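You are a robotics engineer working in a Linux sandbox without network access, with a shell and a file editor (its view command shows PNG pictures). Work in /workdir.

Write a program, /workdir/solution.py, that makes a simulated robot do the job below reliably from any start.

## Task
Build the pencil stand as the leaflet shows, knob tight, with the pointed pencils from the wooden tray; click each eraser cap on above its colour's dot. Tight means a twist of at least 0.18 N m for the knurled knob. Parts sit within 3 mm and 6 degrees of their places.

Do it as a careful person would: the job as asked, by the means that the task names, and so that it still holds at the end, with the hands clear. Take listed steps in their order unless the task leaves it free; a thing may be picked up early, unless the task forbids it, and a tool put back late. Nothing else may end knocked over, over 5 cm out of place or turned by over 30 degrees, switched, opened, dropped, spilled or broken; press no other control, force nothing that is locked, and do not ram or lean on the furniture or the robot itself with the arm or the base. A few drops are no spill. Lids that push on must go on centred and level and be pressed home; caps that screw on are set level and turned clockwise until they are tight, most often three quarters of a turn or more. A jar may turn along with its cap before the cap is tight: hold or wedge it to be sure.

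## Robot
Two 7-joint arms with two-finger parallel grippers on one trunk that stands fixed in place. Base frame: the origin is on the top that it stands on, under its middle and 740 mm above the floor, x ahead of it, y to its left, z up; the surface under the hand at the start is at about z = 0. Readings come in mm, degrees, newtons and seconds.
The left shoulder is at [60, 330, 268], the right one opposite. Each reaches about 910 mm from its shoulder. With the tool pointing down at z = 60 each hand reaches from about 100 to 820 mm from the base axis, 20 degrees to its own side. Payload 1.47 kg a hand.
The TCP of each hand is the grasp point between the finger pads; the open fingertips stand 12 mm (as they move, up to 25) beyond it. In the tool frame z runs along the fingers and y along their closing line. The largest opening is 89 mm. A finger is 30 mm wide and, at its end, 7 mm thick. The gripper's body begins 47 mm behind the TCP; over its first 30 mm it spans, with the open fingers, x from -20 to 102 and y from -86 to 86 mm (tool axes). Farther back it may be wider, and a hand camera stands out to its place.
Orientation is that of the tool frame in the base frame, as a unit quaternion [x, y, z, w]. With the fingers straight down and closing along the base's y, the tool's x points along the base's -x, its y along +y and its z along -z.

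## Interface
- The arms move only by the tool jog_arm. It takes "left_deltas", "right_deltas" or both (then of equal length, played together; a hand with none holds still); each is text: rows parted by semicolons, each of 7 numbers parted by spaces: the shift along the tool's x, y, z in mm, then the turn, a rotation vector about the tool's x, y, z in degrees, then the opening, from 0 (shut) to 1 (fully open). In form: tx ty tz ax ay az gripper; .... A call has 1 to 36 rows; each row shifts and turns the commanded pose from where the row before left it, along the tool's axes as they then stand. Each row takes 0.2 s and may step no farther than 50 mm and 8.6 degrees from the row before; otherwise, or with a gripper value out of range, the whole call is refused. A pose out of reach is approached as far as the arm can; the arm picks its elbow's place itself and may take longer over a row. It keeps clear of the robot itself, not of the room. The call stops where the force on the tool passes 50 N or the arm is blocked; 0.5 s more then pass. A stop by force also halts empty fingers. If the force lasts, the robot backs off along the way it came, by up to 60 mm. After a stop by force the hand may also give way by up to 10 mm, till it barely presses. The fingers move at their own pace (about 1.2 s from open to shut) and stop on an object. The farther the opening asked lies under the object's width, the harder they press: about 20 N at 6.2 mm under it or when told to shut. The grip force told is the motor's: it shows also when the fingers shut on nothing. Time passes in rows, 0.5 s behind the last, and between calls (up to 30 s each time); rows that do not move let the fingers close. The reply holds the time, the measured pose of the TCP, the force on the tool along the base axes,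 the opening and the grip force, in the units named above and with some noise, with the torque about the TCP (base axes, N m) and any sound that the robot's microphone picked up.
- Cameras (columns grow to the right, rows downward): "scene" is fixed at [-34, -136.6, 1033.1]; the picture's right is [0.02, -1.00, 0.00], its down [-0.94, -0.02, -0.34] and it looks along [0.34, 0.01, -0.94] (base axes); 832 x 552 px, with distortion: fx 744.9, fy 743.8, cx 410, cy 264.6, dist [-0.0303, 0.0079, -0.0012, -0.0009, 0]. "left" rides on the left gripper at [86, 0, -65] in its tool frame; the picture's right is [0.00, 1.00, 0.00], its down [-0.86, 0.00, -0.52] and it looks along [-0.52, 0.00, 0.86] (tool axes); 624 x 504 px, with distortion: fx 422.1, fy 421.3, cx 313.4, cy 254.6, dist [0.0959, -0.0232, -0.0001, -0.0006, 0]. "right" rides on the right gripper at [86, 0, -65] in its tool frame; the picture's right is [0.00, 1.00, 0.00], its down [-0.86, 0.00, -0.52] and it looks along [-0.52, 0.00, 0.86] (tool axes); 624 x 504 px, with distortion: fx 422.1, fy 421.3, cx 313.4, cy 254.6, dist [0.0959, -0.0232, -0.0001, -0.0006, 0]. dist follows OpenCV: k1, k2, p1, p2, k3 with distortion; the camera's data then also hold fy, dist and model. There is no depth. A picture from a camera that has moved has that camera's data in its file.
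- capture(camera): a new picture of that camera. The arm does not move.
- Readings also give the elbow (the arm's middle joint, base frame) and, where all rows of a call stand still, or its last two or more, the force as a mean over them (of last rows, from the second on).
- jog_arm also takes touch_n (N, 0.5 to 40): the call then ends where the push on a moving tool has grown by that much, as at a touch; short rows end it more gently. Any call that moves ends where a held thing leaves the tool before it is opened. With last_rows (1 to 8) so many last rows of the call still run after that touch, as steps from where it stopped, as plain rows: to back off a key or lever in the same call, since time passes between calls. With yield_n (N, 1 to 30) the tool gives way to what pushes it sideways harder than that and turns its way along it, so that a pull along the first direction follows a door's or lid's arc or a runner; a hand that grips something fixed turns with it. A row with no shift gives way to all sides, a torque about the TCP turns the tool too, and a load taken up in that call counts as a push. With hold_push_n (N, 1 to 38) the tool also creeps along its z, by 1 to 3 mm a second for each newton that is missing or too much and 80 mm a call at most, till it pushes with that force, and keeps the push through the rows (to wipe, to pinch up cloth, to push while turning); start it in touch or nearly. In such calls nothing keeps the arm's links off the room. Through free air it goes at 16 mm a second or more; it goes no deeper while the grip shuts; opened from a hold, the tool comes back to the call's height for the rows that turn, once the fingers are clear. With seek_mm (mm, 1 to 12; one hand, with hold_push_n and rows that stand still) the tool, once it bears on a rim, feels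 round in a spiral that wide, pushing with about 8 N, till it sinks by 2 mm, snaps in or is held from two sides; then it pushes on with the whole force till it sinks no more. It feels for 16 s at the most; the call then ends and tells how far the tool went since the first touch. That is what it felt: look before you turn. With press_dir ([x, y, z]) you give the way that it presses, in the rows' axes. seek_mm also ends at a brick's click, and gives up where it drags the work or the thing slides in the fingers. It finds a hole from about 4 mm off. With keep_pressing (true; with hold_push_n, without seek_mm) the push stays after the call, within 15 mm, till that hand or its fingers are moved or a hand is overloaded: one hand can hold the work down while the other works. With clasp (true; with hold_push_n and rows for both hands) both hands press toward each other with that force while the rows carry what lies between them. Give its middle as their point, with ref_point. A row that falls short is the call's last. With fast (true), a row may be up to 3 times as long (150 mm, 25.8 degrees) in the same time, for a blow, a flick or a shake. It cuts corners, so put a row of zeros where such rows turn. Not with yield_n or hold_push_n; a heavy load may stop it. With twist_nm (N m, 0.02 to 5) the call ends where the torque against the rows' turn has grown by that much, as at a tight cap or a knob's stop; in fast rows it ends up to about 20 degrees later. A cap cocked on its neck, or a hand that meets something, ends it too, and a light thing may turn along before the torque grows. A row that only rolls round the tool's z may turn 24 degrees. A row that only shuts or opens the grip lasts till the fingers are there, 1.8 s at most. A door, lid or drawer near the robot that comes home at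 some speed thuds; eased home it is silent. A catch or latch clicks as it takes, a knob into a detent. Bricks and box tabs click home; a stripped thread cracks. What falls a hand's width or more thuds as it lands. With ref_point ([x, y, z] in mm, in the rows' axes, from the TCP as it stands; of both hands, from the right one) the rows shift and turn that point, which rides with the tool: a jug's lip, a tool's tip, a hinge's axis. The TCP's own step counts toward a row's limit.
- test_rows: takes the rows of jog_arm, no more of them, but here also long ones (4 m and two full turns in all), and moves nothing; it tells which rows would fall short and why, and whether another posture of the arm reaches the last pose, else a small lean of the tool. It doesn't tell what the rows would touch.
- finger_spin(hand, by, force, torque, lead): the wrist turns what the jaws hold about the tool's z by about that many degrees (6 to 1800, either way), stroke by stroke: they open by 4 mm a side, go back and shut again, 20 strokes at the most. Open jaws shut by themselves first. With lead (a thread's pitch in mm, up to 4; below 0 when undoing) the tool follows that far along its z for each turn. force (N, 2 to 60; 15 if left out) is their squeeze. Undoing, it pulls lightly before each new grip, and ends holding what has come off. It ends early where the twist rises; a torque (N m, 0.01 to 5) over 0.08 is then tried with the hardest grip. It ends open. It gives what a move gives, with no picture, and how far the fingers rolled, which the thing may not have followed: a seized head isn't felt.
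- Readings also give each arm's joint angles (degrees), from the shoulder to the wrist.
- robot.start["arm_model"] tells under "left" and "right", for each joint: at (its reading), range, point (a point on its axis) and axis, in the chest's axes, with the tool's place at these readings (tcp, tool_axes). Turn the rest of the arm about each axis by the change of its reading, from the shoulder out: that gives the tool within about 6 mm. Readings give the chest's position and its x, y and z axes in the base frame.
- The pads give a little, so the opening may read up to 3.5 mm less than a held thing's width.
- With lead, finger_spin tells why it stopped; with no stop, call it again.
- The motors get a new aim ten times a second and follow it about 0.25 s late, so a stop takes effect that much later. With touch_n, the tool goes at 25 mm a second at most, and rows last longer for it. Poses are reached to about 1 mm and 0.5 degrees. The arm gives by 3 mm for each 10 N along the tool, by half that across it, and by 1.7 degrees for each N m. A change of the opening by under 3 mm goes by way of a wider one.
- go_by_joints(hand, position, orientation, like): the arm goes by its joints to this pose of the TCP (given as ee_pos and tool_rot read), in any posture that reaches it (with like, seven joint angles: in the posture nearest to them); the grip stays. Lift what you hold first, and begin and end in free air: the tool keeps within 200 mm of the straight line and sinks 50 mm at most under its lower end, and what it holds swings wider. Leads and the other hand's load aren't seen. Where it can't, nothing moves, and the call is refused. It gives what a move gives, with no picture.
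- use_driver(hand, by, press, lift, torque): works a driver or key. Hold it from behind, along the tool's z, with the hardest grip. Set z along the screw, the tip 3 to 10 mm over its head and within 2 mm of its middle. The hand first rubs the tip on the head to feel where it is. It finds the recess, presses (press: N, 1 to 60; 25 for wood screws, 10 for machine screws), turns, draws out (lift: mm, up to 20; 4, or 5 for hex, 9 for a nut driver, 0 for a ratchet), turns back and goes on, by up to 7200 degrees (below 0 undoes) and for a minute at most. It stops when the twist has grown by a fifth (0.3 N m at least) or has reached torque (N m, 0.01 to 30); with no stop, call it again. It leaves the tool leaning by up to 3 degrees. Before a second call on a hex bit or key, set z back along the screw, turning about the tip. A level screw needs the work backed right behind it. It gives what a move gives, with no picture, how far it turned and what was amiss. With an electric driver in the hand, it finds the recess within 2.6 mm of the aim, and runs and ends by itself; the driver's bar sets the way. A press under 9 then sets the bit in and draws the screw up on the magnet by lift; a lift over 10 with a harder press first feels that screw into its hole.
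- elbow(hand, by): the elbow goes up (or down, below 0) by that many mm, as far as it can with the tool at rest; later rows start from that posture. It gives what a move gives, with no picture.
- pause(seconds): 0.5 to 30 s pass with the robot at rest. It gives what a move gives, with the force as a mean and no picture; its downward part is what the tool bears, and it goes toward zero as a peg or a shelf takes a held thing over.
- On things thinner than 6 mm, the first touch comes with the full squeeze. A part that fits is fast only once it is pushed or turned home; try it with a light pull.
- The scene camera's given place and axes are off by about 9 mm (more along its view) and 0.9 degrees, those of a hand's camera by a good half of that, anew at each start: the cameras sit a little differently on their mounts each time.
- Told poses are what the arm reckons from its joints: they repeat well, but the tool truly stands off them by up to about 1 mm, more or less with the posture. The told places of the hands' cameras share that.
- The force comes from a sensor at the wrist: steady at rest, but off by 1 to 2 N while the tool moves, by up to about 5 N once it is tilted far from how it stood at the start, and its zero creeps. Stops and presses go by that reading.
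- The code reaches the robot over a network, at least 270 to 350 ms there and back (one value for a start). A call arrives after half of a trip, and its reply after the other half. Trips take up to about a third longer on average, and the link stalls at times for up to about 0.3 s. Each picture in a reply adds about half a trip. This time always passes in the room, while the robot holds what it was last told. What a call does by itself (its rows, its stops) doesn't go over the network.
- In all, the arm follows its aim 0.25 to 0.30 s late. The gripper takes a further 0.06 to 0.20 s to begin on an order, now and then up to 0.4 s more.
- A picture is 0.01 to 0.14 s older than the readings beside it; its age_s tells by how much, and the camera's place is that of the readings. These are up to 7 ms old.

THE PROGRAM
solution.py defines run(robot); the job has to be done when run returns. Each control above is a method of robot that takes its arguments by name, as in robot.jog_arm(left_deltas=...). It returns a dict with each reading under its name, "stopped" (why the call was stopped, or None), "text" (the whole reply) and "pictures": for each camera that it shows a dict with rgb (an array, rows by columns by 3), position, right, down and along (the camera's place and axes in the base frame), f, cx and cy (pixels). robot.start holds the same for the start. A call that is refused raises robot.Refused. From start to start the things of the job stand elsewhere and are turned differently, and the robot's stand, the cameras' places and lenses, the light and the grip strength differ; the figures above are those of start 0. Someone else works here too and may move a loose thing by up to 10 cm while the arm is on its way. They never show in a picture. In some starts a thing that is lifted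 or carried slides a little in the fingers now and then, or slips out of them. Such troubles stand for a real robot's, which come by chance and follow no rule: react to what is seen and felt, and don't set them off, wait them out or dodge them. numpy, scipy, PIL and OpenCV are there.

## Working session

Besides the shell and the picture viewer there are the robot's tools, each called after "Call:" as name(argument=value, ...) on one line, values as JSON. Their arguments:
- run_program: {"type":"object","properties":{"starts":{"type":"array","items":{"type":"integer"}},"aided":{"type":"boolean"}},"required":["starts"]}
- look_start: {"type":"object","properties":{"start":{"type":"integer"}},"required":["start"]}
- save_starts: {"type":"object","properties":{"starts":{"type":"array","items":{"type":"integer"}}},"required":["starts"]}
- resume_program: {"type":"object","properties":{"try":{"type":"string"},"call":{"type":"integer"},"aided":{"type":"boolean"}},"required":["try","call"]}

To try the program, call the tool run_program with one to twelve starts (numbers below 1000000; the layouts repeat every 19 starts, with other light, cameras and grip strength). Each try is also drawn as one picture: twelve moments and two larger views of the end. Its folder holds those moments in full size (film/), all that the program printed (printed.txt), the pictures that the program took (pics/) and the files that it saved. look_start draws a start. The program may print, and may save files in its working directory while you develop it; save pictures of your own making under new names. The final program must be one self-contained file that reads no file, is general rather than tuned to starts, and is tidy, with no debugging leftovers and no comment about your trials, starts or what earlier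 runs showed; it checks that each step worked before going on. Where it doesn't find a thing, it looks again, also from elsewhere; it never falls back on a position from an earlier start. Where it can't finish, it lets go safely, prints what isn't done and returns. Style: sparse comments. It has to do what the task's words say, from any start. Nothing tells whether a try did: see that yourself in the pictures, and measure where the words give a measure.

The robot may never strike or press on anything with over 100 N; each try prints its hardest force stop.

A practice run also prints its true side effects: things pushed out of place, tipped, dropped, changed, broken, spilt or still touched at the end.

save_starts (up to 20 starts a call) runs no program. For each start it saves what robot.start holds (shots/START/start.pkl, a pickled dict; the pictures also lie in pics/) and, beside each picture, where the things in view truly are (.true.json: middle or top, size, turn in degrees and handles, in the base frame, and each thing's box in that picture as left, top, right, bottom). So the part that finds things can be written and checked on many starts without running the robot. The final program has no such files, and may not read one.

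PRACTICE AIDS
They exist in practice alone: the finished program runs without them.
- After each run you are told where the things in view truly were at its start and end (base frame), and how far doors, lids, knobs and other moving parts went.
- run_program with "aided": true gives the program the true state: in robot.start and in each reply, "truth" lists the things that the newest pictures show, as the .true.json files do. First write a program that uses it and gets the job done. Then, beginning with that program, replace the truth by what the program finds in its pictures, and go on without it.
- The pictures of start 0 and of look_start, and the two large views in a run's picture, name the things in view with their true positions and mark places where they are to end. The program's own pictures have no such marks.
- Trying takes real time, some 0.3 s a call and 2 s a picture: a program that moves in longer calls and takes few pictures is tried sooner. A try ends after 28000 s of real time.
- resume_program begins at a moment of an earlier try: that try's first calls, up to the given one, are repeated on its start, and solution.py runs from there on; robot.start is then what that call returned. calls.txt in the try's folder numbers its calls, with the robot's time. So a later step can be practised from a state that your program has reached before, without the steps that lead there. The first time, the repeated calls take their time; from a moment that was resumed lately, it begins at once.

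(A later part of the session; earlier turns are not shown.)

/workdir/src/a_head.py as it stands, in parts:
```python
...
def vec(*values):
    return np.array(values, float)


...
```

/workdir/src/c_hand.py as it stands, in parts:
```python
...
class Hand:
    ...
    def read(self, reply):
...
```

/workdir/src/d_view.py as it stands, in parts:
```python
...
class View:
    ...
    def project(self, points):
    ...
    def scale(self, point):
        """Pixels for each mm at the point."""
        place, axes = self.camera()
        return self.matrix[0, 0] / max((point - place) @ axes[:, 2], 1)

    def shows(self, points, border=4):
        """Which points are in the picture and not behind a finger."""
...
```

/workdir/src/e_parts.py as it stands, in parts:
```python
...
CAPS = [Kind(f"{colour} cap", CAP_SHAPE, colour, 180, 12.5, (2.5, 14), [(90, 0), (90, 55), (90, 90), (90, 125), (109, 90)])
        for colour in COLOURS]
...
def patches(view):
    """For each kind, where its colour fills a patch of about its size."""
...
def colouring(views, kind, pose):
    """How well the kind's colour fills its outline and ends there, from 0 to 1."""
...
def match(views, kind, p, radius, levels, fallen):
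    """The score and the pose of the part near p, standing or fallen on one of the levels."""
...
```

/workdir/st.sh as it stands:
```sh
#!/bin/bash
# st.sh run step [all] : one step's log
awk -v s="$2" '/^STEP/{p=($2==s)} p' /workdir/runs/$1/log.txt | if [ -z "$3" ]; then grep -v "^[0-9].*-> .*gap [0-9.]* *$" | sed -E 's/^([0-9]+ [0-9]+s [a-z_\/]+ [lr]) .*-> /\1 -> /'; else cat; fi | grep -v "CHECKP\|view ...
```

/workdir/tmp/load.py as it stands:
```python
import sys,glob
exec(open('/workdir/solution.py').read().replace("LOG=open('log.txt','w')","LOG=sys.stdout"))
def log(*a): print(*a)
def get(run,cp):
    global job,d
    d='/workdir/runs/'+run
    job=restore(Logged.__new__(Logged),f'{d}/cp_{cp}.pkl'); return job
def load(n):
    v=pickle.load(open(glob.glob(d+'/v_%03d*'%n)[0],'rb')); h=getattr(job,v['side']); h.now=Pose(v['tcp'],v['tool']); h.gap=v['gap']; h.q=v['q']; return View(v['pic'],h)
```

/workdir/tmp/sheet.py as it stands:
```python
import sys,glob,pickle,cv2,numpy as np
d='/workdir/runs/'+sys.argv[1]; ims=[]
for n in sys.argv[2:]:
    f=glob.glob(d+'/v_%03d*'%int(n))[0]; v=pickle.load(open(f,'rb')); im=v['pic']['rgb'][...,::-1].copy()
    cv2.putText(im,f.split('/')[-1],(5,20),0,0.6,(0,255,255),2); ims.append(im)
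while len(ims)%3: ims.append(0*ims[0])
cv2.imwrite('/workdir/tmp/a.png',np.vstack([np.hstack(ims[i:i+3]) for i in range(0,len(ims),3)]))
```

View /workdir/tmp/a.png

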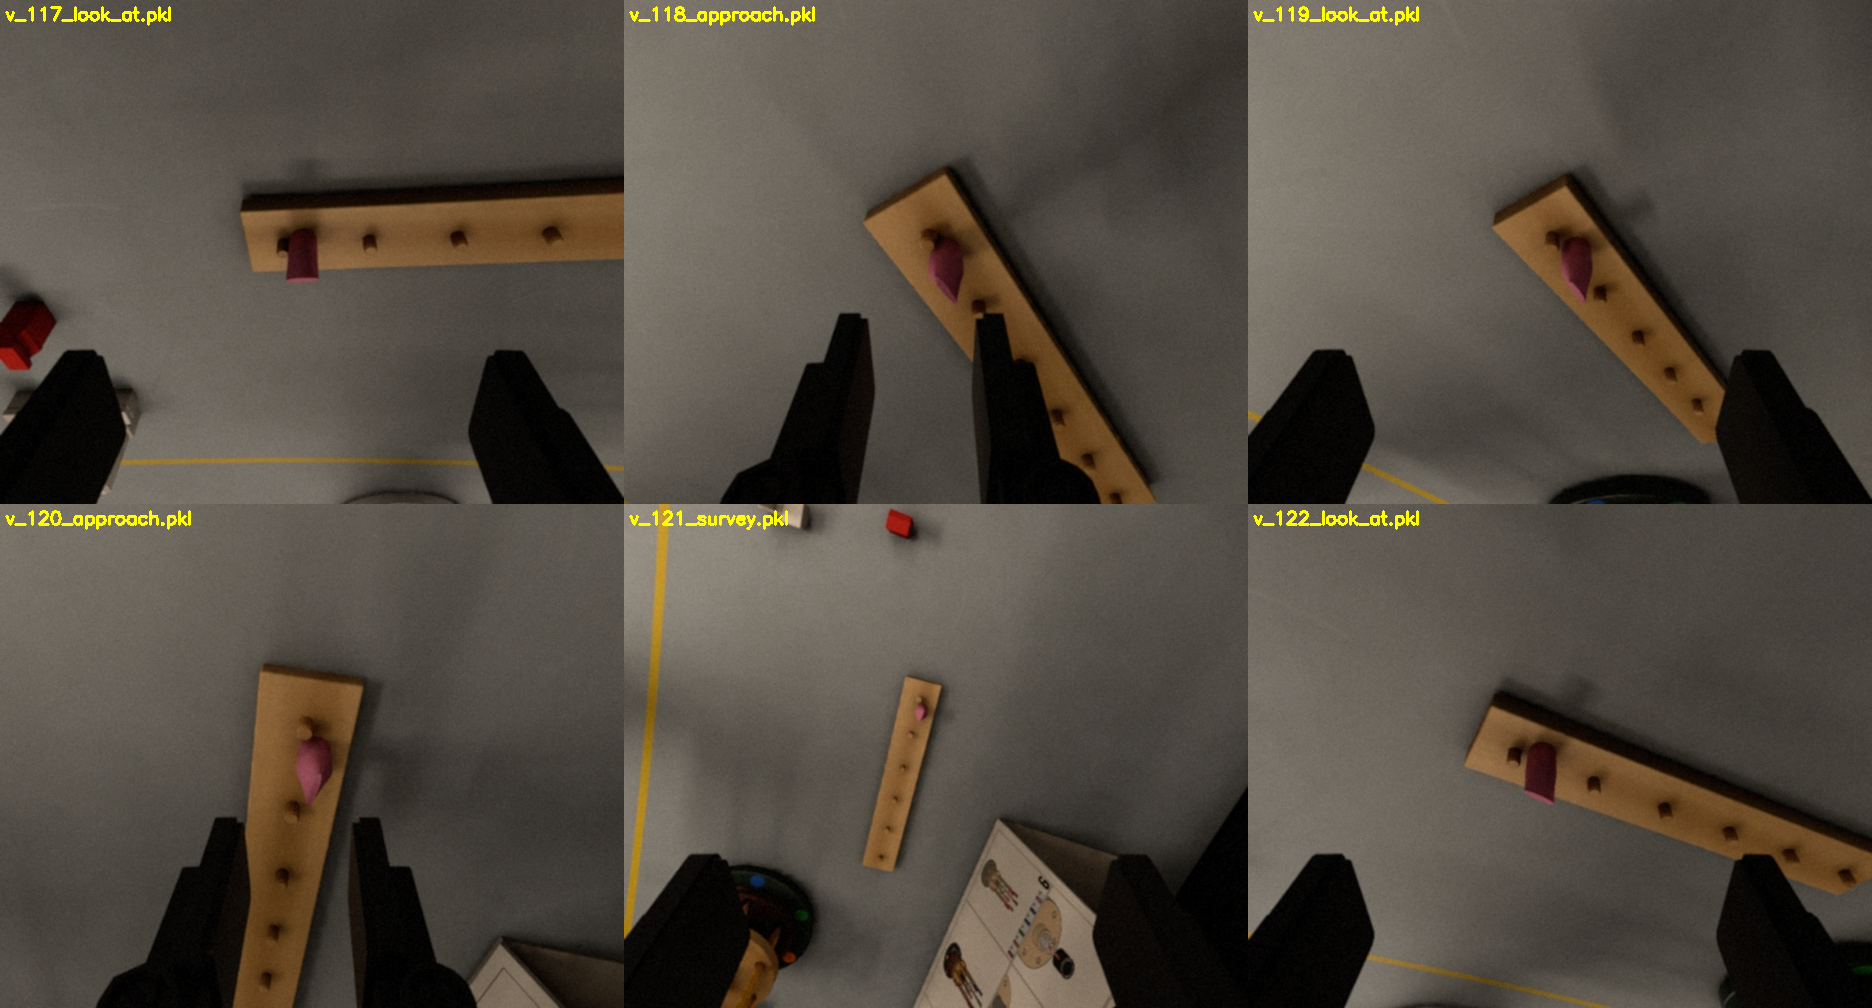

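```bash
cd /workdir; awk '/^STEP 19 /,/^STEP 20 /' runs/050_start19029/log.txt | head -90 | cut -c1-220
```

```text
STEP 19 pink cap real 1455 cpu 112
   view 122 confirm call 636
  # top 0.77 0.87 [  2.22  -0.   190.  ] 18.7 0.42
637 1299s go/swing l [501.3, 270.4, 313.9] [1, -7, 6, 110, 0, 76, 41] -> [500.6, 269.0, 314.1] F [-0.6, 0.3, 0.5] Tz -0.01 gap 20.8 
638 1301s go/swing l [354.9, 636.3, 357.8] [-50, -10, 3, 106, 0, 84, 20] -> [353.8, 636.0, 357.6] F [-1.3, 0.2, 0.4] Tz -0.01 gap 20.8 
639 1304s go/swing l [-9.5, 723.7, 400.0] [-100, -14, 0, 103, 0, 91, 0] -> [-8.6, 724.0, 400.1] F [-0.6, 0.2, 0.4] Tz -0.01 gap 20.8 
640 1307s inspect/set_fingers r {2x[0 0 0 0 0 0 1]} -> [-10.0, -724.5, 399.5] F [0.2, 0.1, 0.0] Tz -0.03 gap 88.8 
641 1310s go/swing r [468.6, -629.7, 370.0] [-37, 6, -2, 87, 5, 87, 48] -> [469.7, -629.4, 369.9] F [0.3, 0.1, -0.3] Tz -0.02 gap 88.8 
642 1313s go/swing r [600.9, -63.4, 310.7] [22, 25, 0, 71, 11, 83, 96] -> [601.5, -65.8, 310.7] F [0.0, 0.1, -0.5] Tz -0.01 gap 88.8 
643 1315s go/swing r [530.6, 97.3, 194.6] [39, 31, 0, 82, 11, 63, 109] -> [530.5, 97.1, 194.5] F [0.2, -0.1, -0.4] Tz -0.01 gap 88.8 
644 1316s go/swing r [515.0, 131.4, 91.9] [43, 39, 0, 86, 12, 51, 110] -> [514.8, 131.6, 92.3] F [0.0, 0.2, -0.6] Tz -0.01 gap 88.8 
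   view 123 look_at call 646
  # sight pink cap 1 0.6 (array([519.7 , 151.65,   6.3 ]), 89.99999999999999)
  # refined pink cap [507.29 155.28   6.26] -104.16 90.0 0.84
  # plan ('right', 'Seat', 28.9)
647 1321s approach/set_fingers r {2x[0 0 0 0 0 0 0.31]} -> [515.0, 131.6, 92.4] F [0.2, 0.1, -0.4] Tz 0.0 gap 28.1 
648 1323s go/swing r [492.7, 142.6, 104.7] [51, 36, 0, 91, -19, 48, 96] -> [492.8, 142.6, 105.4] F [0.3, 0.1, -0.6] Tz -0.04 gap 28.1 
649 1324s go/swing r [508.0, 155.1, 88.3] [56, 40, 0, 90, -47, 47, 102] -> [508.5, 154.7, 88.6] F [0.4, 0.1, -0.4] Tz -0.06 gap 28.1 
   view 124 approach call 651
  # sight pink cap 2 0.63 (array([495.81, 155.22,  10.42]), 109.0)
  # refined pink cap [507.39 155.69   5.78] -103.77 90.0 0.38
652 1328s grip/slide r {2x[-12.19 -0.21 17.4 0.11 0 -0.16 0.31]} -> [508.7, 154.8, 46.2] F [0.4, -0.2, 0.0] Tz -0.02 gap 28.1 
653 1330s grip/slide r {6x[-1.53 -0 2.18 0 -0 -0 0.31], touch_n: 5} -> [508.4, 154.7, 30.0] F [0.5, 0.1, -0.4] Tz -0.06 gap 28.1 
654 1332s grip/set_fingers r {2x[0 0 0 0 0 0 0]} -> [508.3, 154.6, 29.8] F [0.7, 0.1, -0.5] Tz -0.07 gap 12.4 
  # gripped 12.4 12.8 [ 0.2  -0.91 -0.02]
655 1334s take/slide r {3x[11.09 0 -15.84 0 -0 -0 0]} -> [508.4, 154.7, 88.1] F [0.5, 0.1, -0.4] Tz -0.05 gap 12.4 
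   view 125 take call 657
  # in hand [ 0.48 -0.68 -1.47] shift 1.64 support 0.59 12.4
658 1339s go/swing r [421.7, 50.3, 260.7] [63, 5, -1, 114, -48, 64, 42] -> [422.2, 49.9, 260.8] F [0.9, 0.1, -0.5] Tz -0.08 gap 12.4 
659 1341s go/swing r [335.1, -108.1, 335.9] [69, -30, 0, 137, -48, 82, -17] -> [335.4, -108.1, 335.4] F [0.5, 0.4, -0.1] Tz -0.12 gap 12.4 
660 1343s go/swing r [257.9, -112.7, 245.3] [87, -41, 0, 161, -56, 78, -61] -> [258.0, -112.4, 244.1] F [0.7, 0.1, -0.2] Tz -0.07 gap 12.4 
   view 126 mount call 662
  # in hand [-1.39 -0.15  0.77] shift 0.61 support 0.5 12.4
  # top 0.56 0.8 [  4.58  -0.21 190.  ] 17.1 0.32
663 1346s lower/slide r {1x[15.41 0.59 16.34 0 0 0 0]} -> [262.4, -112.8, 223.2] F [0.9, 0.4, 0.0] Tz -0.1 gap 12.4 
664 1347s lower/slide r {1x[-0.06 -0.05 0.08 0 0 0 0]} -> [262.6, -112.9, 222.9] F [0.7, 0.0, -0.2] Tz -0.06 gap 12.4 
665 1350s lower/slide r {11x[1.53 -0 1.07 0 0 0 0], touch_n: 6} -> [264.0, -112.8, 203.0] F [1.4, 0.0, 0.3] Tz -0.07 gap 12.4 
  # lowered [0. 0. 0.] [ 1.52  0.1  -4.73] True False
666 1351s mount/slide r {2x[-17.42 0.03 -12.26 0 0 0 0]} -> [263.0, -113.2, 245.3] F [0.6, -0.1, -0.5] Tz -0.05 gap 12.4 
667 1352s go/swing r [262.5, -112.9, 245.3] [86, -41, 0, 161, -57, 77, -61] -> [263.0, -113.1, 245.0] F [0.6, 0.2, -0.7] Tz -0.07 gap 12.4 
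   view 127 mount call 669
  # in hand [-0.24 -0.24 -0.1 ] shift 0.82 support 0.54 12.4
  # top 0.59 0.88 [  5.7   2.2 190. ] 16.99 0.31
670 1355s lower/slide r {1x[17.63 2.57 13.18 0 0 0 0]} -> [264.0, -110.7, 222.9] F [0.8, 0.1, -0.1] Tz -0.07 gap 12.4 
671 1356s lower/slide r {1x[0.24 0.17 -0.35 0 0 0 0]} -> [263.9, -110.6, 223.1] F [0.8, 0.2, -0.4] Tz -0.07 gap 12.4 
672 1359s lower/slide r {11x[1.53 -0 1.07 0 0 0 0], touch_n: 6} -> [264.3, -109.8, 208.7] F [1.0, -0.9, 0.4] Tz -0.04 gap 12.4 stopped in row 11 (right hand): TOUCH
  # lowered [0. 0. 0.] [0.66 0.61 0.93] False False
673 1361s insert/press r {6x[0 0 0 0 0 0 0], hold_push_n: 11, press_dir: [0.8, -0.0, 0.6]} -> [264.7, -109.8, 198.7] F [3.9, -3.4, 4.6] Tz -0.08 gap 12.4 
674 1363s release/set_fingers r {2x[0 0 0 0 0 0 0.23]} -> [265.6, -110.7, 198.4] F [0.6, 0.3, -0.3] Tz -0.08 gap 20.4 
675 1364s release/slide r {2x[-18.43 0.02 -12.91 0 0 0 0.23]} -> [263.9, -110.6, 242.7] F [0.7, 0.2, -0.4] Tz -0.07 gap 20.4 
   view 128 confirm call 677
  # check pink cap [ 3.23 -4.13 -0.42] 1.25 support 0.49 colour 0.0
678 1368s go/swing r [287.3, -79.3, 313.6] [54, -18, 0, 120, -8, 89, -35] -> [288.0, -79.3, 313.5] F [0.1, 0.1, -0.3] Tz -0.04 gap 20.4 
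   view 129 look_at call 680
  # check pink cap [ 0.61  5.62 -0.95] 0.6 support 0.3 colour 0.0
681 1372s go/swing r [321.4, -105.5, 313.6] [37, -15, 0, 117, 5, 91, 22] -> [322.2, -105.8, 312.9] F [0.1, 0.1, -0.3] Tz -0.03 gap 20.4 
   view 130 look_at call 683
  # check pink cap [5.48 6.8  0.38] 3.91 support 0.38 colour 0.0
  # spot pink cap 0 0.0 None
684 1378s go/swing r [236.3, -87.5, 345.0] [77, -30, 0, 128, -28, 94, 115] -> [236.2, -87.8, 344.6] F [0.7, 0.0, -0.6] Tz -0.08 gap 20.4 
685 1380s survey/set_fingers r {2x[0 0 0 0 0 0 1]} -> [236.2, -87.7, 344.7] F [0.7, 0.1, -0.5] Tz -0.07 gap 88.8 
   view 131 survey call 687
  # spot pink cap 1 0.89 (array([ 309.66, -143.84,   20.5 ]), 89.99999999999999)
688 1385s go/swing r [286.0, -189.4, 311.0] [17, -32, 1, 132, 16, 93, 89] -> [286.1, -189.3, 310.3] F [0.0, 0.4, -0.3] Tz 0.0 gap 88.8 
689 1387s go/swing r [355.1, -197.3, 202.6] [9, -26, 0, 148, 28, 64, 70] -> [355.7, -197.6, 202.5] F [-0.3, -0.2, -0.5] Tz -0.03 gap 88.8 
690 1388s go/swing r [320.9, -185.9, 98.0] [15, -19, 0, 162, 37, 44, 62] -> [321.0, -185.6, 97.8] F [-0.1, 0.3, -0.3] Tz -0.01 gap 88.8 
   view 132 look_at call 692
  # sight pink cap 1 0.0 (array([ 329.47, -157.36,   10.42]), 109.0)
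  # spot pink cap 3 0.24 (array([167.59, 194.25,   6.3 ]), 89.99999999999999)
693 1394s go/swing r [336.2, -205.0, 145.6] [10, -25, 1, 156, 27, 54, 67] -> [336.3, -205.3, 145.1] F [0.3, 0.0, -0.3] Tz 0.0 gap 88.8 
694 1396s go/swing r [376.1, -158.0, 340.4] [35, -25, 0, 124, -11, 80, 84] -> [375.8, -157.5, 339.5] F [0.4, 0.0, -0.4] Tz -0.03 gap 88.8 
695 1398s go/swing r [236.3, -87.5, 345.0] [77, -30, 0, 128, -28, 94, 115] -> [236.4, -87.1, 344.3] F [0.8, 0.2, -0.2] Tz -0.08 gap 88.8 
   view 133 survey call 697
  # spot pink cap 2 0.86 (array([ 310.89, -145.31,    6.4 ]), 89.99999999999999)
698 1402s go/swing r [230.1, -196.7, 324.4] [50, -51, 2, 141, -11, 93, 133] -> [230.4, -196.4, 323.4] F [0.3, 0.1, -0.4] Tz -0.02 gap 88.8 
699 1404s go/swing r [268.8, -187.4, 132.2] [33, -50, 0, 176, 3, 44, 166] -> [269.1, -187.7, 131.6] F [0.2, 0.0, -0.1] Tz 0.0 gap 88.8 
   view 134 look_at call 701
  # sight pink cap 1 0.0 (array([ 322.04, -170.09,   10.42]), 109.0)
  # spot pink cap 2 0.45 (array([369.97, -42.37,  20.5 ]), 89.99999999999999)
702 1409s go/swing r [293.0, -207.3, 197.1] [24, -52, 2, 165, 6, 57, 157] -> [293.1, -207.1, 197.4] F [0.0, 0.3, -0.4] Tz -0.03 gap 88.8 
703 1411s go/swing r [357.3, -184.2, 282.8] [24, -39, 1, 145, 2, 63, 105] -> [357.9, -183.7, 282.2] F [0.3, -0.1, -0.6] Tz -0.01 gap 88.8 
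704 1413s go/swing r [427.0, -163.2, 353.5] [25, -25, 0, 124, -2, 69, 54] -> [427.4, -163.0, 353.2] F [0.4, 0.2, -0.3] Tz -0.02 gap 88.8 
705 1415s go/swing r [390.3, -30.6, 106.2] [41, 12, 0, 121, 2, 57, 10] -> [390.0, -30.3, 106.0] F [0.4, 0.3, -0.1] Tz -0.02 gap 88.8 
   view 135 look_at call 707
  # sight pink cap 1 0.0 (array([373.85, -38.28,   6.4 ]), 89.99999999999999)
  # spot pink cap 0 0.0 None
708 1422s go/swing r [337.6, -12.7, 350.6] [61, -11, -1, 110, -20, 83, 30] -> [337.8, -12.7, 351.0] F [0.4, 0.2, -0.6] Tz -0.06 gap 88.8 
709 1425s go/swing r [236.3, -87.5, 345.0] [77, -30, 0, 128, -28, 94, 115] -> [236.4, -87.4, 345.2] F [0.4, 0.5, -0.5] Tz -0.08 gap 88.8 
   view 136 survey call 711
  # spot pink cap 1 0.02 (array([ 367.06, -168.56,   13.  ]), 0.0)
```

```bash
cd /workdir; python3 tmp/sheet.py 050_start19029 123 125 126 127 128 129 130 131 132
```

```text
(no output)
```

View /workdir/tmp/a.png

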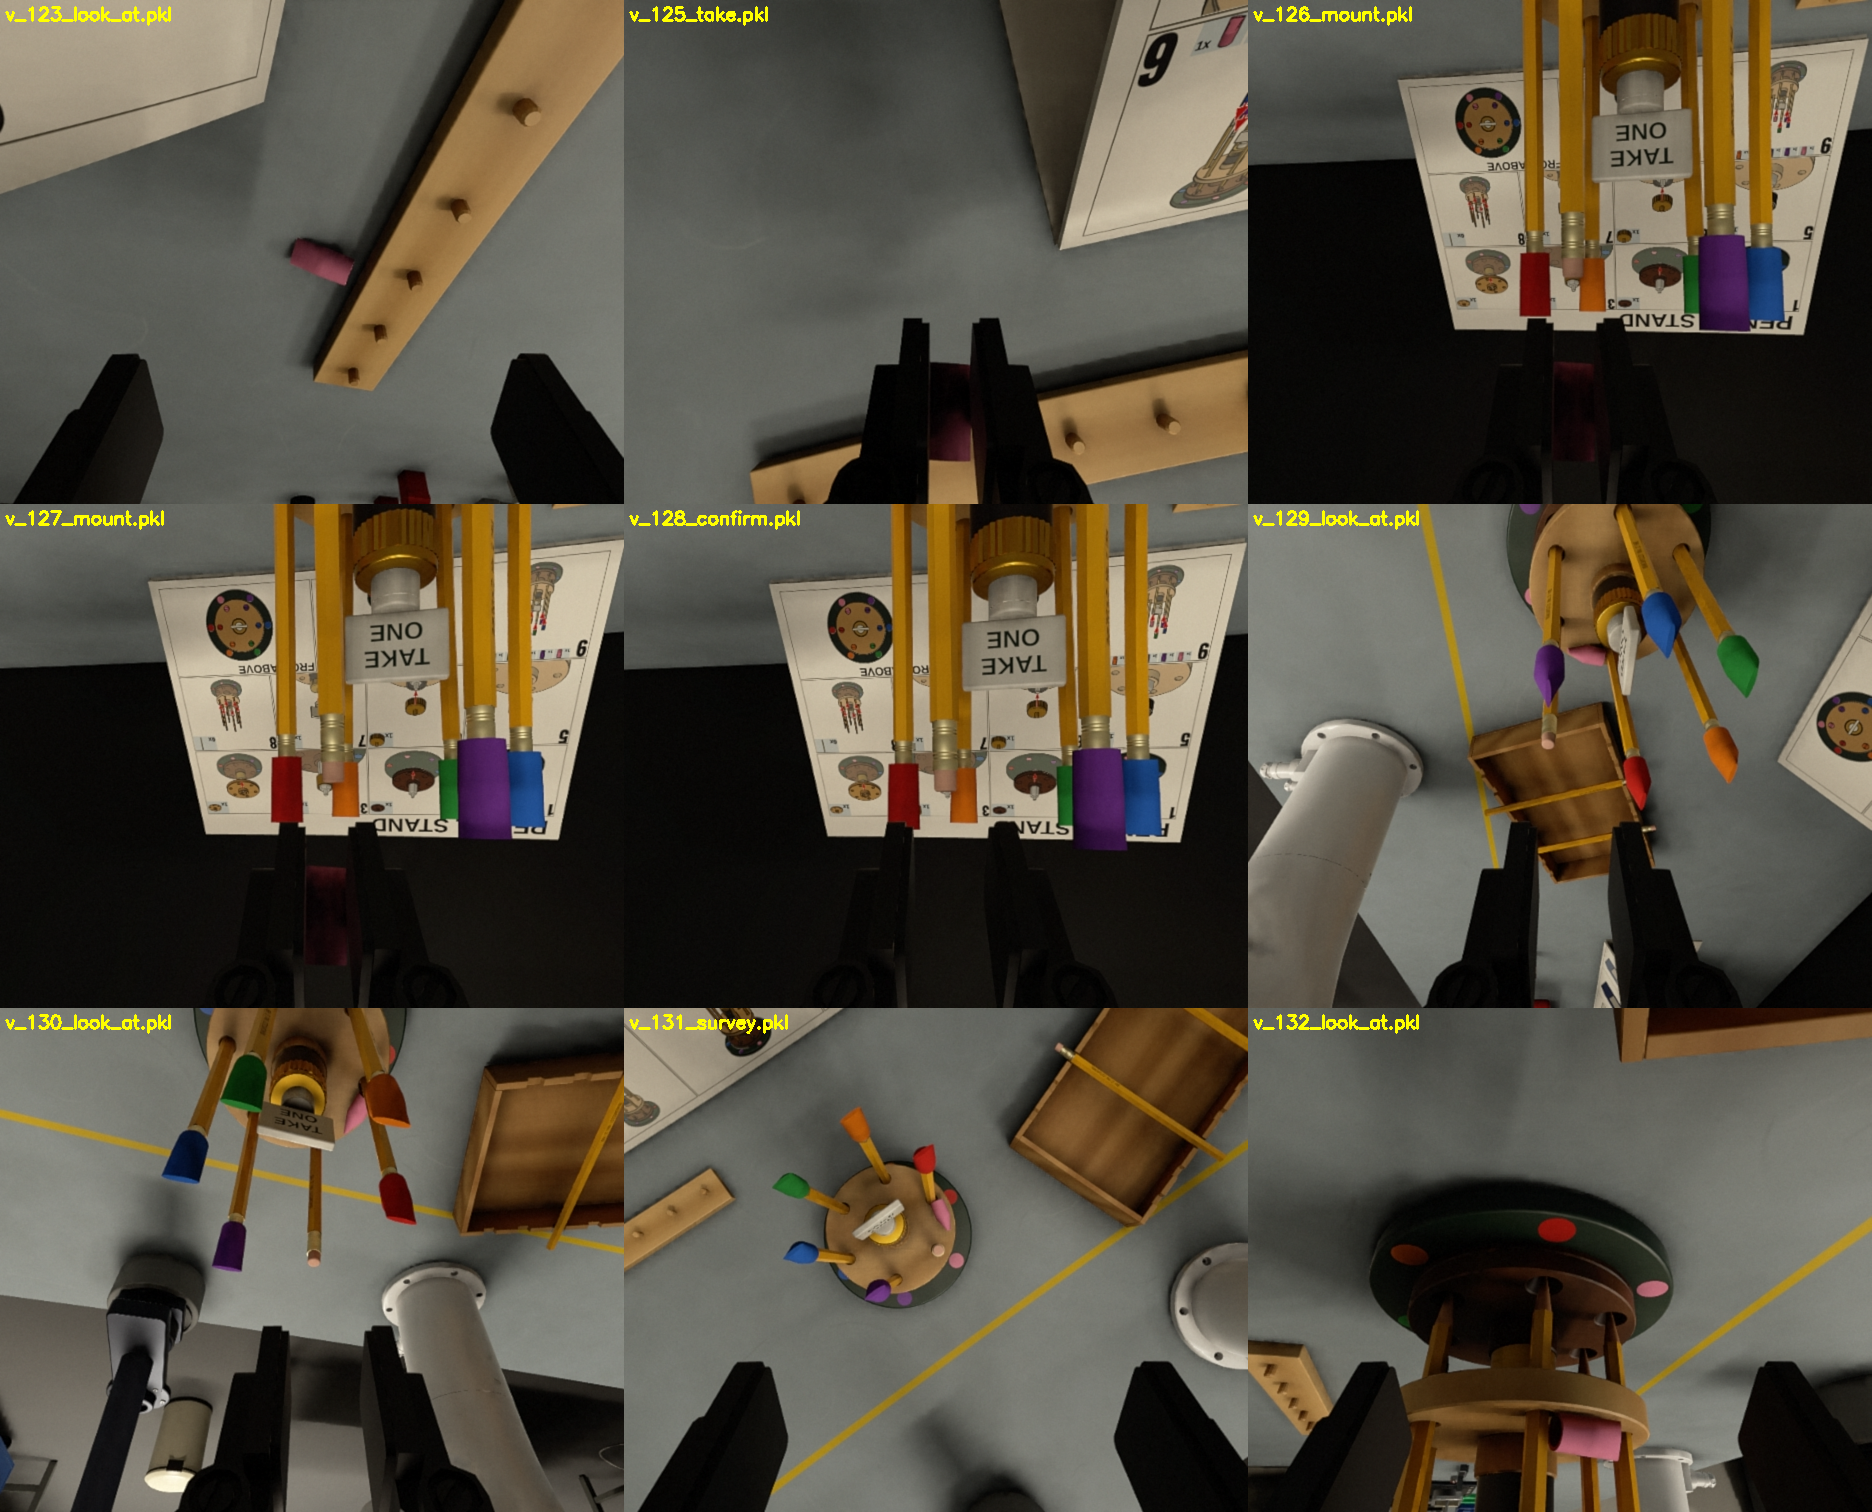

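```bash
cd /workdir; awk '/^STEP 0 /,/^STEP 1 /' runs/050_start19029/log.txt | grep "# spot" | cut -c1-200; ./st.sh 050_start19029 1 | head -40; echo; ./st.sh 050_start19035 5; ./st.sh 050_start19035 6; echo CAPS; for r in runs/05*_start* runs/049_start*; do awk '/^STEP 14 /,/^FINI/' $r/log.txt | grep "# lowered" | awk '{print $(NF-1),$NF}' ; done | sort | uniq -c
```

```text
  # spot socket disc 4 0.73 (array([289.02,  61.99,  14.  ]), 0.0)
  # spot brass spacer 76 0.83 (array([483.03, -95.78,  13.  ]), 0.0)
  # spot guide disc 9 0.62 (array([108.51, 143.81,  13.  ]), 0.0)
  # spot top collar 79 0.8 (array([564.77, 222.27,  10.  ]), 0.0)
  # spot knob 75 0.77 (array([354.6 , 170.11,  12.5 ]), 0.0)
  # spot sign 77 0.82 (array([560.31, 329.8 ,  19.4 ]), 0.0)
  # spot red cap 3 0.87 (array([ 428.71, -158.05,   13.  ]), 0.0)
  # spot orange cap 60 0.77 (array([283.72, 156.11,  13.  ]), 0.0)
  # spot green cap 11 0.8 (array([544.78, 146.28,  13.  ]), 0.0)
  # spot blue cap 4 0.87 (array([ 359.37, -220.8 ,   13.  ]), 0.0)
  # spot purple cap 2 0.89 (array([386.16,  17.66,  13.  ]), 0.0)
  # spot pink cap 2 0.63 (array([508.89, 154.13,   6.18]), 109.0)
STEP 1 socket disc real 345 cpu 54
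 # sight socket disc 1 0.74 (([288.95, 60.66, 0. ]), 0.0)
 # refined socket disc [289.79 61.44 13.36] 30.74 0.0 0.87
 # plan ('right', 'Seat', 1.6)
 # refined socket disc [289.52 61.53 13.62] 30.91 0.0 0.79
 # gripped 0.0 34 [0.49 -0.39 -0.38]
 # sight socket disc 1 0.09 (([286.95, 66.6 , 0. ]), 8.537736462515939e-07)
 # sight socket disc 1 0.07 (([295.89, 66.64, 0. ]), 0.0)
 # spot socket disc 1 0.78 (([332.96, 89.27, 14. ]), 0.0)
 # sight socket disc 1 0.62 (([332.87, 89.18, 0. ]), 0.0)
 # refined socket disc [333.46 89.11 13.62] 31.62 0.0 0.86
 # plan ('left', 'Seat', 1.6)
 # refined socket disc [333.37 88.9 13.95] 31.77 0.0 0.76
 # gripped 34.0 34 [0.07 0.03 -0.01]
 # in hand [0.12 0.1 -0.65] shift 0.39 support 0.8 34.0
 # in hand [0.11 0.11 -0.64] shift 0.43 support 0.78 34.0
119 239s lower/slide l -> [322.7, -96.6, 58.3] F [-1.3, 1.7, 0.7] Tz 0.05 gap 34.0 stopped in row 4 (left hand): TOUCH
 # lowered [0. 0. 0.] [-0. 0.01 -0.04] False False
 # check socket disc [0.42 -0.26 -0.53] -0.09 support 0.58 colour 1.0

STEP 5 knob real 529 cpu 64
 # sight knob 1 0.84 (([460.74, 203.91, 0. ]), 0.0)
 # refined knob [460.71 204.31 12.69] 0.0 0.0 0.84
 # plan ('left', 'Seat', 1.3)
 # sight knob 2 0.79 (([460.77, 203.54, 0. ]), 0.0)
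 # refined knob [460.49 203.58 11.63] 0.0 0.0 0.66
 # gripped 30.7 31.5 [-0.09 0.02 0.12]
 # in hand [1.18 -0.22 -1.51] shift 0.55 support 0.78 30.7
 # in hand [1.58 -0.27 1.85] shift 2.66 support 0.75 30.4
 # PUT DOWN [345. -19.92 12.5 ] 0.0
197 393s put_down/slide l -> [344.9, -20.3, 30.1] F [-0.2, -0.5, 0.2] Tz 0.0 gap 30.4 stopped in row 21 (left hand): TOUCH
 # sight knob 1 0.83 (([345.49, -20.4 , 0. ]), 0.0)
 # refined knob [346.19 -20.43 13.25] 0.0 0.0 0.9
 # plan ('left', 'Seat', 0.2)
 # sight knob 2 0.79 (([345.4 , -21.21, 0. ]), 0.0)
 # refined knob [345.45 -20.72 12.36] 0.0 0.0 0.74
 # gripped 30.4 31.5 [-0.15 -0.18 -0.31]
 # in hand [1.03 -0.25 -0.95] shift 0.17 support 0.73 30.4
 # in hand [1.12 -0.23 -0.99] shift 0.17 support 0.7 30.4
220 430s lower/slide l -> [320.1, -194.8, 148.4] F [-0.3, -0.6, 0.1] Tz -0.02 gap 30.4 stopped in row 5 (left hand): TOUCH
 # lowered [0. 0. 0.] [-0.09 0.19 7.46] False False
221 496s mount/insert l -> [319.8, -194.8, 144.7] F [-0.1, -0.6, -0.2] Tz 0.0 gap 47.4 | fingers rolled: 1090.0 | strokes: 7
223 559s mount/insert l -> [320.1, -194.8, 142.1] F [-0.1, -0.6, -0.1] Tz 0.0 gap 47.4 | fingers rolled: 900.0 | strokes: 6
225 595s mount/insert l -> [320.2, -194.3, 145.5] F [0.0, -1.0, 0.0] Tz 0.0 gap 47.4 the twist at the wrist rose to the torque asked for | fingers rolled: 184.0 | strokes
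 # check knob [0.38 -0.28 -0.08] 0.0 support 0.68 colour 0.69
STEP 6 finding the holes real 756 cpu 67
 # guide [0.28 0.22 67.43] -1.99 0.77
CAPS
      1 False False
     74 False True
      1 True False
      1 True True
```

```bash
cd /workdir; for r in runs/05*_start* runs/049_start*; do echo $r $(grep -h "# guide\|# check guide\|# check socket" $r/log.txt | sed -E 's/ +/ /g; s/support.*//' | tr '\n' ' '); done; ./st.sh 050_start19035 3 all
```

```text
runs/050_start19001 # check socket disc [ 0.92 -1.24 -0.84] 0.05 # check guide disc [ 0.2 -1.18 -0.28] 0.02 # guide [-1.01 0.35 67.45] -0.07 0.73
runs/050_start19019
runs/050_start19021 # check socket disc [ 1. -0.28 -0.66] -0.2 # check guide disc [ 0.04 0.12 -0.39] -0.06 # guide [-0. 0.08 67.87] -0.27 0.77
runs/050_start19023 # check socket disc [-0.61 -0.15 -1.4 ] 0.14 # check guide disc [ 0.3 0.63 -0.63] 0.24 # guide [-0.15 -0.21 67.08] 0.36 0.77
runs/050_start19024 # check socket disc [-1.16 -0.01 -1.26] 0.01 # check guide disc [-0.18 0.23 -0.76] 0.14 # guide [ 0.32 0.68 67.33] 0.05 0.78
runs/050_start19025 # check socket disc [-0.37 -0.03 -1.02] -0.27 # check guide disc [-0.18 -0.34 -0.36] 0.05 # guide [ 0.2 0.39 67.29] -0.13 0.78
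runs/050_start19026 # check socket disc [ 0.16 -0.42 -1.27] 0.13 # check guide disc [ 0.17 -0.66 -0.16] 0.19 # guide [-0.04 -0.33 67.53] 0.1 0.76
runs/050_start19027 # check socket disc [-0.28 0.02 -0.86] 0.07 # check guide disc [-0.08 0.49 -0.32] 0.19 # guide [ 0.11 0.09 67.47] 0.14 0.79
runs/050_start19028 # check socket disc [-0.42 0.72 -1.15] 0.13 # check guide disc [-0.1 0.39 -0.55] 0.04 # guide [ 0.23 0.69 67.19] -0.31 0.8
runs/050_start19029 # check socket disc [ 0.42 -0.26 -0.53] -0.09 # check guide disc [ 0.15 -0.08 -0.31] 0.28 # guide [ 0.25 0.04 67.55] 0.14 0.79
runs/050_start19032 # check socket disc [ 0.63 1.19 -1.17] -0.11 # check guide disc [ 0.52 0.11 -0.36] -0.13 # guide [ 0.24 0.68 67.39] -0.1 0.75
runs/050_start19035 # check socket disc [-0.4 -0.2 -0.91] 0.23 # check guide disc [ 0.05 0.12 -0.15] -2.21 # guide [ 0.28 0.22 67.43] -1.99 0.77
runs/049_start19001 # check socket disc [-0.81 -0.37 -1.17] -0.03 # check guide disc [-0.37 -0.62 -0.57] 0.17 # guide [-0.28 0.8 66.93] 0.0 0.78
runs/049_start19002 # check socket disc [ 0.34 0.88 -0.66] 0.3 # check guide disc [ 0.05 0.21 -0.72] 0.1 # guide [ 0.93 -0.22 67.5 ] 0.67 0.78
STEP 3 guide disc real 447 cpu 59
121 255s inspect/set_fingers r {2x[0 0 0 0 0 0 1]} -> [319.7, -194.4, 178.9] F [0.0, 0.2, 0.2] Tz 0.0 gap 89.0 
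122 258s go/swing r [248.3, 119.4, 154.2] [63, 10, 0, 118, 13, 56, 70] -> [248.6, 120.0, 154.5] F [0.3, 0.1, 0.4] Tz 0.02 gap 89.0 
 # sight guide disc 1 0.82 (([178.29, 138.14, 0. ]), 0.0)
 # refined guide disc [178.03 137.95 12.11] 53.33 0.0 0.94
 # plan ('right', 'Seat', 2.3)
125 262s approach/set_fingers r {2x[0 0 0 0 0 0 0.55]} -> [248.9, 119.7, 154.4] F [0.5, 0.4, 0.6] Tz 0.02 gap 48.6 
126 264s go/swing r [178.0, 138.0, 95.1] [76, 13, 0, 124, 0, 43, 22] -> [178.1, 138.4, 95.5] F [0.0, 0.1, 0.4] Tz 0.0 gap 48.6 
 # refined guide disc [178.09 137.76 12.41] 53.39 0.0 0.9
129 268s grip/slide r {2x[-0.06 0.08 13.85 0 0 -0.03 0.55]} -> [178.5, 137.8, 67.4] F [0.4, 0.0, 0.3] Tz 0.0 gap 48.6 
130 271s grip/slide r {11x[0 0 2.73 0 0 -0 0.55], touch_n: 5} -> [178.2, 137.9, 37.3] F [0.0, 0.1, 0.2] Tz 0.0 gap 48.6 
131 273s grip/set_fingers r {2x[0 0 0 0 0 0 0]} -> [178.2, 137.9, 37.7] F [0.0, 0.1, 0.9] Tz -0.01 gap 33.9 
 # gripped 33.9 34 [0.11 0.14 0.29]
132 274s take/slide r {3x[0 0 -19.33 0 0 -0 0]} -> [178.4, 137.4, 95.8] F [0.2, -0.2, -0.8] Tz -0.01 gap 33.9 
 # in hand [0.22 0.02 -0.4 ] shift 0.21 support 0.78 33.9
135 278s go/swing r [320.3, -194.6, 188.3] [28, -33, 0, 154, 0, 60, -2] -> [320.0, -194.8, 188.3] F [0.0, 0.0, -0.5] Tz 0.0 gap 33.9 
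 # in hand [0.78 -0.04 1.16] shift 1.96 support 0.77 33.9
138 282s lower/slide r {1x[0 0 22 0 0 0 0]} -> [319.9, -194.1, 166.9] F [0.0, 0.1, -0.6] Tz 0.0 gap 33.9 
139 283s lower/slide r {1x[-0.07 0.53 0 0 0 0 0]} -> [320.7, -194.8, 166.5] F [0.1, -0.2, -0.3] Tz 0.0 gap 33.9 
140 286s lower/slide r {22x[0 0 2.95 0 0 0 0], touch_n: 5} -> [319.7, -194.8, 134.6] F [0.3, 0.4, -0.7] Tz 0.01 gap 33.9 stopped in row 13 (right hand): TOUCH
141 293s lower/press r {30x[0 0 0 0 0 0 0], hold_push_n: 8, press_dir: [-0.0, -0.0, 1.0]} -> [319.8, -195.1, 107.4] F [-4.4, -2.0, 8.5] Tz 0.02 gap 33.9 
 # lowered [0. 0. 0.] [-0.38 -0.52 1.11] False False
142 295s release/set_fingers r {2x[0 0 0 0 0 0 0.47]} -> [319.8, -195.2, 107.4] F [0.1, -0.2, 0.4] Tz 0.0 gap 41.9 
143 297s release/slide r {3x[0.05 0.01 -23.67 0 0 0 0.47]} -> [320.0, -195.4, 175.7] F [0.0, -0.1, 0.2] Tz 0.0 gap 41.9 
 # check guide disc [0.05 0.12 -0.15] -2.21 support 0.84 colour 1.0
```

```bash
cd /workdir; cat > tmp/tops.py <<'EOF'
import glob,re,numpy as np
np.set_printoptions(precision=1,suppress=True)
D=[]
for f in sorted(glob.glob('/workdir/runs/05*_start*/log.txt')):
    t=open(f).read()
    for st in re.split(r'\nSTEP ',t)[1:]:
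        n=int(st.split()[0])
        if n<14: continue
        tops=[(float(a),float(b),np.array(c.split(),float)) for a,b,c in re.findall(r'# top (\S+) (\S+) \[([^\]]*)\]',st)]
        low=re.findall(r'# lowered \[[^\]]*\] \[([^\]]*)\]',st)
        if len(tops)>=2:
            D.append(tops[1][2]-tops[0][2]); print(f.split('/')[3][4:],n,tops[0][:2],tops[0][2][:2],tops[1][:2],tops[1][2][:2],'diff %.1f'%np.linalg.norm(D[-1]),low)
print(np.percentile(np.linalg.norm(D,axis=1),[50,75,90,100]))
EOF
python3 tmp/tops.py | tail -70 | cut -c1-130
cat > tmp/t1.py <<'EOF'
exec(open('/workdir/tmp/load.py').read())
get('050_start19019',1)
k=CAPS[4]; p=vec(193,101,13)
for i,v in enumerate(job.views):
    if v.shows(p): 
        s,pose=match([v],k,p,10,[0.0],False); s2,pose2=match([v],k,p,10,[0.0],True)
        print(i,round(v.scale(p),2),len(patches(v)[k]),round(s,2),pose and pose.p,pose and round(colouring([v],k,pose),2),round(s2,2),v.project(p))
EOF
python3 tmp/t1.py
```

```text
start19001 14 (0.56, 0.74) [-3.5 -2.7] (0.58, 0.83) [-1.2 -1.3] diff 2.8 [' 0.58 -0.15 -0.81']
start19001 15 (0.7, 0.8) [ 0.6 -1.7] (0.59, 0.83) [ 0.7 -2.7] diff 1.0 ['-0.02  1.21  0.49']
start19001 16 (0.66, 0.81) [ 1.7 -2.1] (0.69, 0.91) [ 1.6 -2.3] diff 0.2 ['0.68 0.95 1.78']
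start19001 17 (0.69, 0.94) [-2.5  1.6] (0.63, 0.88) [-3.1  1.1] diff 0.7 [' 1.35 -0.13  1.32']
start19001 18 (0.62, 0.77) [ 2.8 -1.8] (0.75, 0.95) [ 2.5 -2.2] diff 0.4 [' 0.56 -0.11  1.95']
start19001 19 (0.71, 0.95) [-0.8 -3.7] (0.65, 0.88) [-0.3 -3.6] diff 0.5 ['0.66 0.85 0.76']
start19021 14 (0.57, 0.7) [ 1.7 -3. ] (0.61, 0.9) [ 0.1 -3.3] diff 1.6 [' 0.06  0.41 -0.2 ']
start19021 15 (0.79, 0.78) [ 1.  -3.2] (0.57, 0.9) [ 0.3 -3.5] diff 0.7 [' 0.41 -0.13  0.28']
start19021 16 (0.65, 0.88) [2.  0.7] (0.58, 0.9) [2.1 0.6] diff 0.1 [' 0.2  -0.39  0.7 ']
start19021 17 (0.6, 0.8) [-0.8  1.8] (0.66, 0.9) [-0.8  1.1] diff 0.7 ['0.22 0.09 0.89']
start19021 18 (0.77, 0.87) [-2.9 -0.9] (0.55, 0.9) [-2.2 -0.2] diff 0.9 [' 0.71 -0.11  0.86']
start19021 19 (0.72, 0.92) [2.1 3.1] (0.75, 0.87) [1.9 3.3] diff 0.3 []
start19023 14 (0.77, 0.95) [-2.4  3.2] (0.66, 0.97) [-2.5  3.6] diff 0.4 [' 0.81 -0.79  0.15']
start19023 15 (0.72, 0.88) [0.3 3.3] (0.8, 0.95) [0.7 3.1] diff 0.4 ['0.37 0.77 0.35']
start19023 16 (0.69, 0.93) [3.6 1.5] (0.72, 0.95) [3.6 1.2] diff 0.4 ['-0.17 -0.89  0.36']
start19023 17 (0.71, 1.0) [-0.5  2.3] (0.72, 0.92) [-0.7  2.1] diff 0.3 [' 0.55 -0.54  0.84']
start19023 18 (0.72, 0.79) [1.8 3.4] (0.67, 0.93) [1.9 3.5] diff 0.2 [' 0.39 -0.15  0.13']
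start19023 19 (0.65, 0.93) [-0.6  1. ] (0.74, 0.93) [-1.   1.1] diff 0.4 ['0.19 0.44 0.08']
start19024 14 (0.67, 0.91) [5.  1.2] (0.55, 0.88) [4.7 1.1] diff 0.3 ['-0.01  0.83  0.59']
start19024 15 (0.68, 0.88) [-2.3  1.4] (0.75, 0.97) [-3.   1.5] diff 0.7 [' 0.87 -0.85  0.67']
start19024 16 (0.47, 0.7) [2.1 0.8] (0.69, 0.95) [2.2 0.7] diff 0.2 ['-0.06 -0.94  0.31']
start19024 17 (0.79, 0.87) [-2.9 -0.6] (0.72, 0.97) [-2.9  0.4] diff 0.9 [' 0.78 -0.45  0.19']
start19024 18 (0.69, 0.93) [ 4.  -1.4] (0.71, 0.97) [ 3.1 -0.6] diff 1.2 ['-0.09 -0.32  0.35']
start19024 19 (0.77, 0.97) [-2.2 -0.2] (0.73, 0.92) [-2.6  0.3] diff 0.6 [' 0.33 -0.42 -0.02']
start19025 14 (0.79, 0.85) [2.1 1.8] (0.54, 0.92) [2.2 2.1] diff 0.4 ['-0.24 -1.49  0.57']
start19025 15 (0.7, 0.85) [-2.2  2.7] (0.64, 0.87) [-1.9  2. ] diff 0.8 [' 0.86 -0.1   1.2 ']
start19025 16 (0.68, 0.92) [-2.2  0.4] (0.79, 1.0) [-2.3  0. ] diff 0.4 [' 1.24 -0.89  0.85']
start19025 17 (0.69, 0.86) [-1.  -4.9] (0.54, 0.87) [-0.9 -4.3] diff 0.5 ['0.65 1.11 0.96']
start19025 18 (0.77, 0.77) [ 1.4 -4.6] (0.63, 0.87) [ 1.1 -4. ] diff 0.6 [' 0.94 -0.1   0.99']
start19025 19 (0.73, 0.84) [-0.9  2.8] (0.6, 0.84) [-1.2  3. ] diff 0.3 [' 0.51 -0.87  1.39']
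start19026 14 (0.75, 0.85) [-0.1  3.2] (0.55, 0.92) [-0.3  4.1] diff 0.9 ['-0.02 -0.29  1.02']
start19026 15 (0.74, 0.74) [2.3 2.1] (0.67, 0.85) [2.2 1.8] diff 0.3 ['-0.11  0.42  0.68']
start19026 16 (0.71, 1.0) [2.4 0.5] (0.57, 0.95) [2.  0.3] diff 0.4 ['-0.06 -0.16  0.33']
start19026 17 (0.81, 0.76) [ 1.1 -2.3] (0.72, 0.89) [ 1.3 -2.9] diff 0.6 [' 0.5  -0.24  0.07']
start19026 18 (0.68, 0.86) [ 3.7 -0.6] (0.67, 0.87) [ 3.7 -0.4] diff 0.2 ['0.38 0.06 0.63']
start19026 19 (0.71, 0.89) [1.8 1. ] (0.57, 0.92) [2.7 1. ] diff 0.9 ['-1.38 -0.57  0.55']
start19027 14 (0.74, 0.86) [-0.2 -1.6] (0.78, 0.82) [ 0.3 -2.1] diff 0.7 ['1.01 0.57 0.05']
start19027 15 (0.69, 0.89) [ 3.3 -0.2] (0.68, 0.87) [ 2.7 -0.3] diff 0.7 ['0.31 0.19 1.15']
start19027 16 (0.73, 0.92) [ 1. -2.] (0.72, 0.93) [ 1.4 -2. ] diff 0.4 [' 0.26 -0.02 -0.07']
start19027 17 (0.78, 0.87) [0.8 3.4] (0.65, 0.85) [1.3 3.5] diff 0.5 [' 0.22 -0.57  0.68']
start19027 18 (0.72, 0.77) [ 2.8 -1.1] (0.66, 0.93) [ 2.2 -0.1] diff 1.1 ['-0.3  -0.34 -2.61']
start19027 19 (0.69, 0.9) [-3.  -0.8] (0.62, 0.87) [-3.3 -1.3] diff 0.6 ['0.53 0.52 0.77']
start19028 14 (0.74, 0.82) [ 2.2 -0.1] (0.45, 0.9) [2.9 0.2] diff 0.7 ['-0.21 -0.39  0.55']
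start19028 15 (0.78, 0.88) [-1.9 -0.2] (0.66, 0.89) [-2.  -0.7] diff 0.5 [' 1.43 -0.45  0.4 ']
start19028 16 (0.7, 0.89) [-4.7  1.7] (0.62, 0.84) [-4.3  1.1] diff 0.7 [' 1.01 -0.5   0.08']
start19028 17 (0.74, 0.93) [-1.9  1.6] (0.6, 0.95) [-1.5  1.6] diff 0.4 [' 0.28 -0.2   0.25']
start19028 18 (0.69, 0.77) [-0.6  2.6] (0.73, 0.88) [-1.   3.2] diff 0.8 [' 0.58 -0.14 -0.24']
start19028 19 (0.63, 0.97) [-0.9  1.8] (0.6, 0.69) [-0.3  1.2] diff 0.8 [' 0.53 -0.57 -0.27']
start19029 14 (0.71, 0.83) [4.9 0.3] (0.67, 0.86) [4.6 0.3] diff 0.2 ['-0.38  0.18  0.13']
start19029 15 (0.77, 0.89) [ 4.  -1.5] (0.67, 0.95) [ 3.8 -1.6] diff 0.3 ['-0.12  0.02 -0.07']
start19029 16 (0.74, 0.97) [-2.8  2.4] (0.58, 0.86) [-3.1  2.3] diff 0.4 ['0.81 0.18 0.05']
start19029 17 (0.82, 0.95) [ 1.7 -1.3] (0.67, 0.92) [ 2.1 -1.9] diff 0.7 ['-0.15  0.22  0.08']
start19029 18 (0.62, 0.83) [-2.4 -2.3] (0.67, 0.95) [-2.3 -1.7] diff 0.6 ['0.75 0.11 0.69']
start19029 19 (0.77, 0.87) [ 2.2 -0. ] (0.56, 0.8) [ 4.6 -0.2] diff 2.4 [' 1.52  0.1  -4.73', '0.66 0.61 0.93']
start19032 14 (0.6, 0.87) [-3.   4.5] (0.71, 0.95) [-2.2  3.1] diff 1.6 [' 0.85 -0.97 -0.43']
start19032 15 (0.73, 0.86) [-3.4  2.4] (0.59, 0.92) [-3.3  1.9] diff 0.4 [' 0.8  -0.65  0.03']
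start19032 16 (0.7, 0.97) [-3.8  1.5] (0.56, 0.97) [-3.7  1.3] diff 0.3 [' 1.43 -0.7   0.44']
start19032 17 (0.66, 0.83) [-1.9  1.3] (0.65, 0.95) [-1.9  1.5] diff 0.2 [' 0.81 -0.36  0.42']
start19032 18 (0.63, 0.77) [-0.3  3.1] (0.66, 0.95) [-0.2  3.6] diff 0.5 [' 0.25 -0.82  0.6 ']
start19032 19 (0.74, 0.9) [-1.4  1.7] (0.65, 0.95) [-2.   1.8] diff 0.6 [' 1.21 -0.79  0.34']
start19035 14 (0.8, 0.85) [-4.   0.3] (0.66, 0.9) [-4.3  0.5] diff 0.4 [' 1.39 -0.21  0.72']
start19035 15 (0.59, 0.84) [-2.  -3.4] (0.67, 0.9) [-2.2 -3.6] diff 0.3 ['0.02 0.87 0.82']
start19035 16 (0.63, 0.9) [ 1.  -2.7] (0.77, 0.92) [ 0.6 -3.2] diff 0.6 ['1.12 0.95 1.09']
start19035 17 (0.48, 0.83) [4.1 2.4] (0.52, 0.95) [4.4 1.9] diff 0.5 ['1.27 0.24 0.3 ']
start19035 18 (0.7, 0.87) [0.4 4.4] (0.65, 0.79) [0.7 4.2] diff 0.4 [' 0.52 -0.03  0.82']
start19035 19 (0.86, 0.92) [-3.6  1.4] (0.7, 0.78) [-3.3  1.5] diff 0.3 [' 1.02 -0.11  0.7 ']
[0.5 0.7 1.  2.8]
0 1.0 2 0.89 [193.32 101.32   0.  ] 1.0 0.45 [296.61 102.13]
2 0.94 2 0.81 [193.92  99.73   0.  ] 1.0 0.37 [354.29 264.14]
4 0.98 2 0.89 [193.52  99.41   0.  ] 1.0 0.33 [166.43 363.54]
8 1.0 1 0.0 [183.  91.   0.] 0.0 0.0 [319.08 401.64]
9 1.29 2 0.97 [192.67 100.67   0.  ] 1.0 0.77 [  7.25 333.53]
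```

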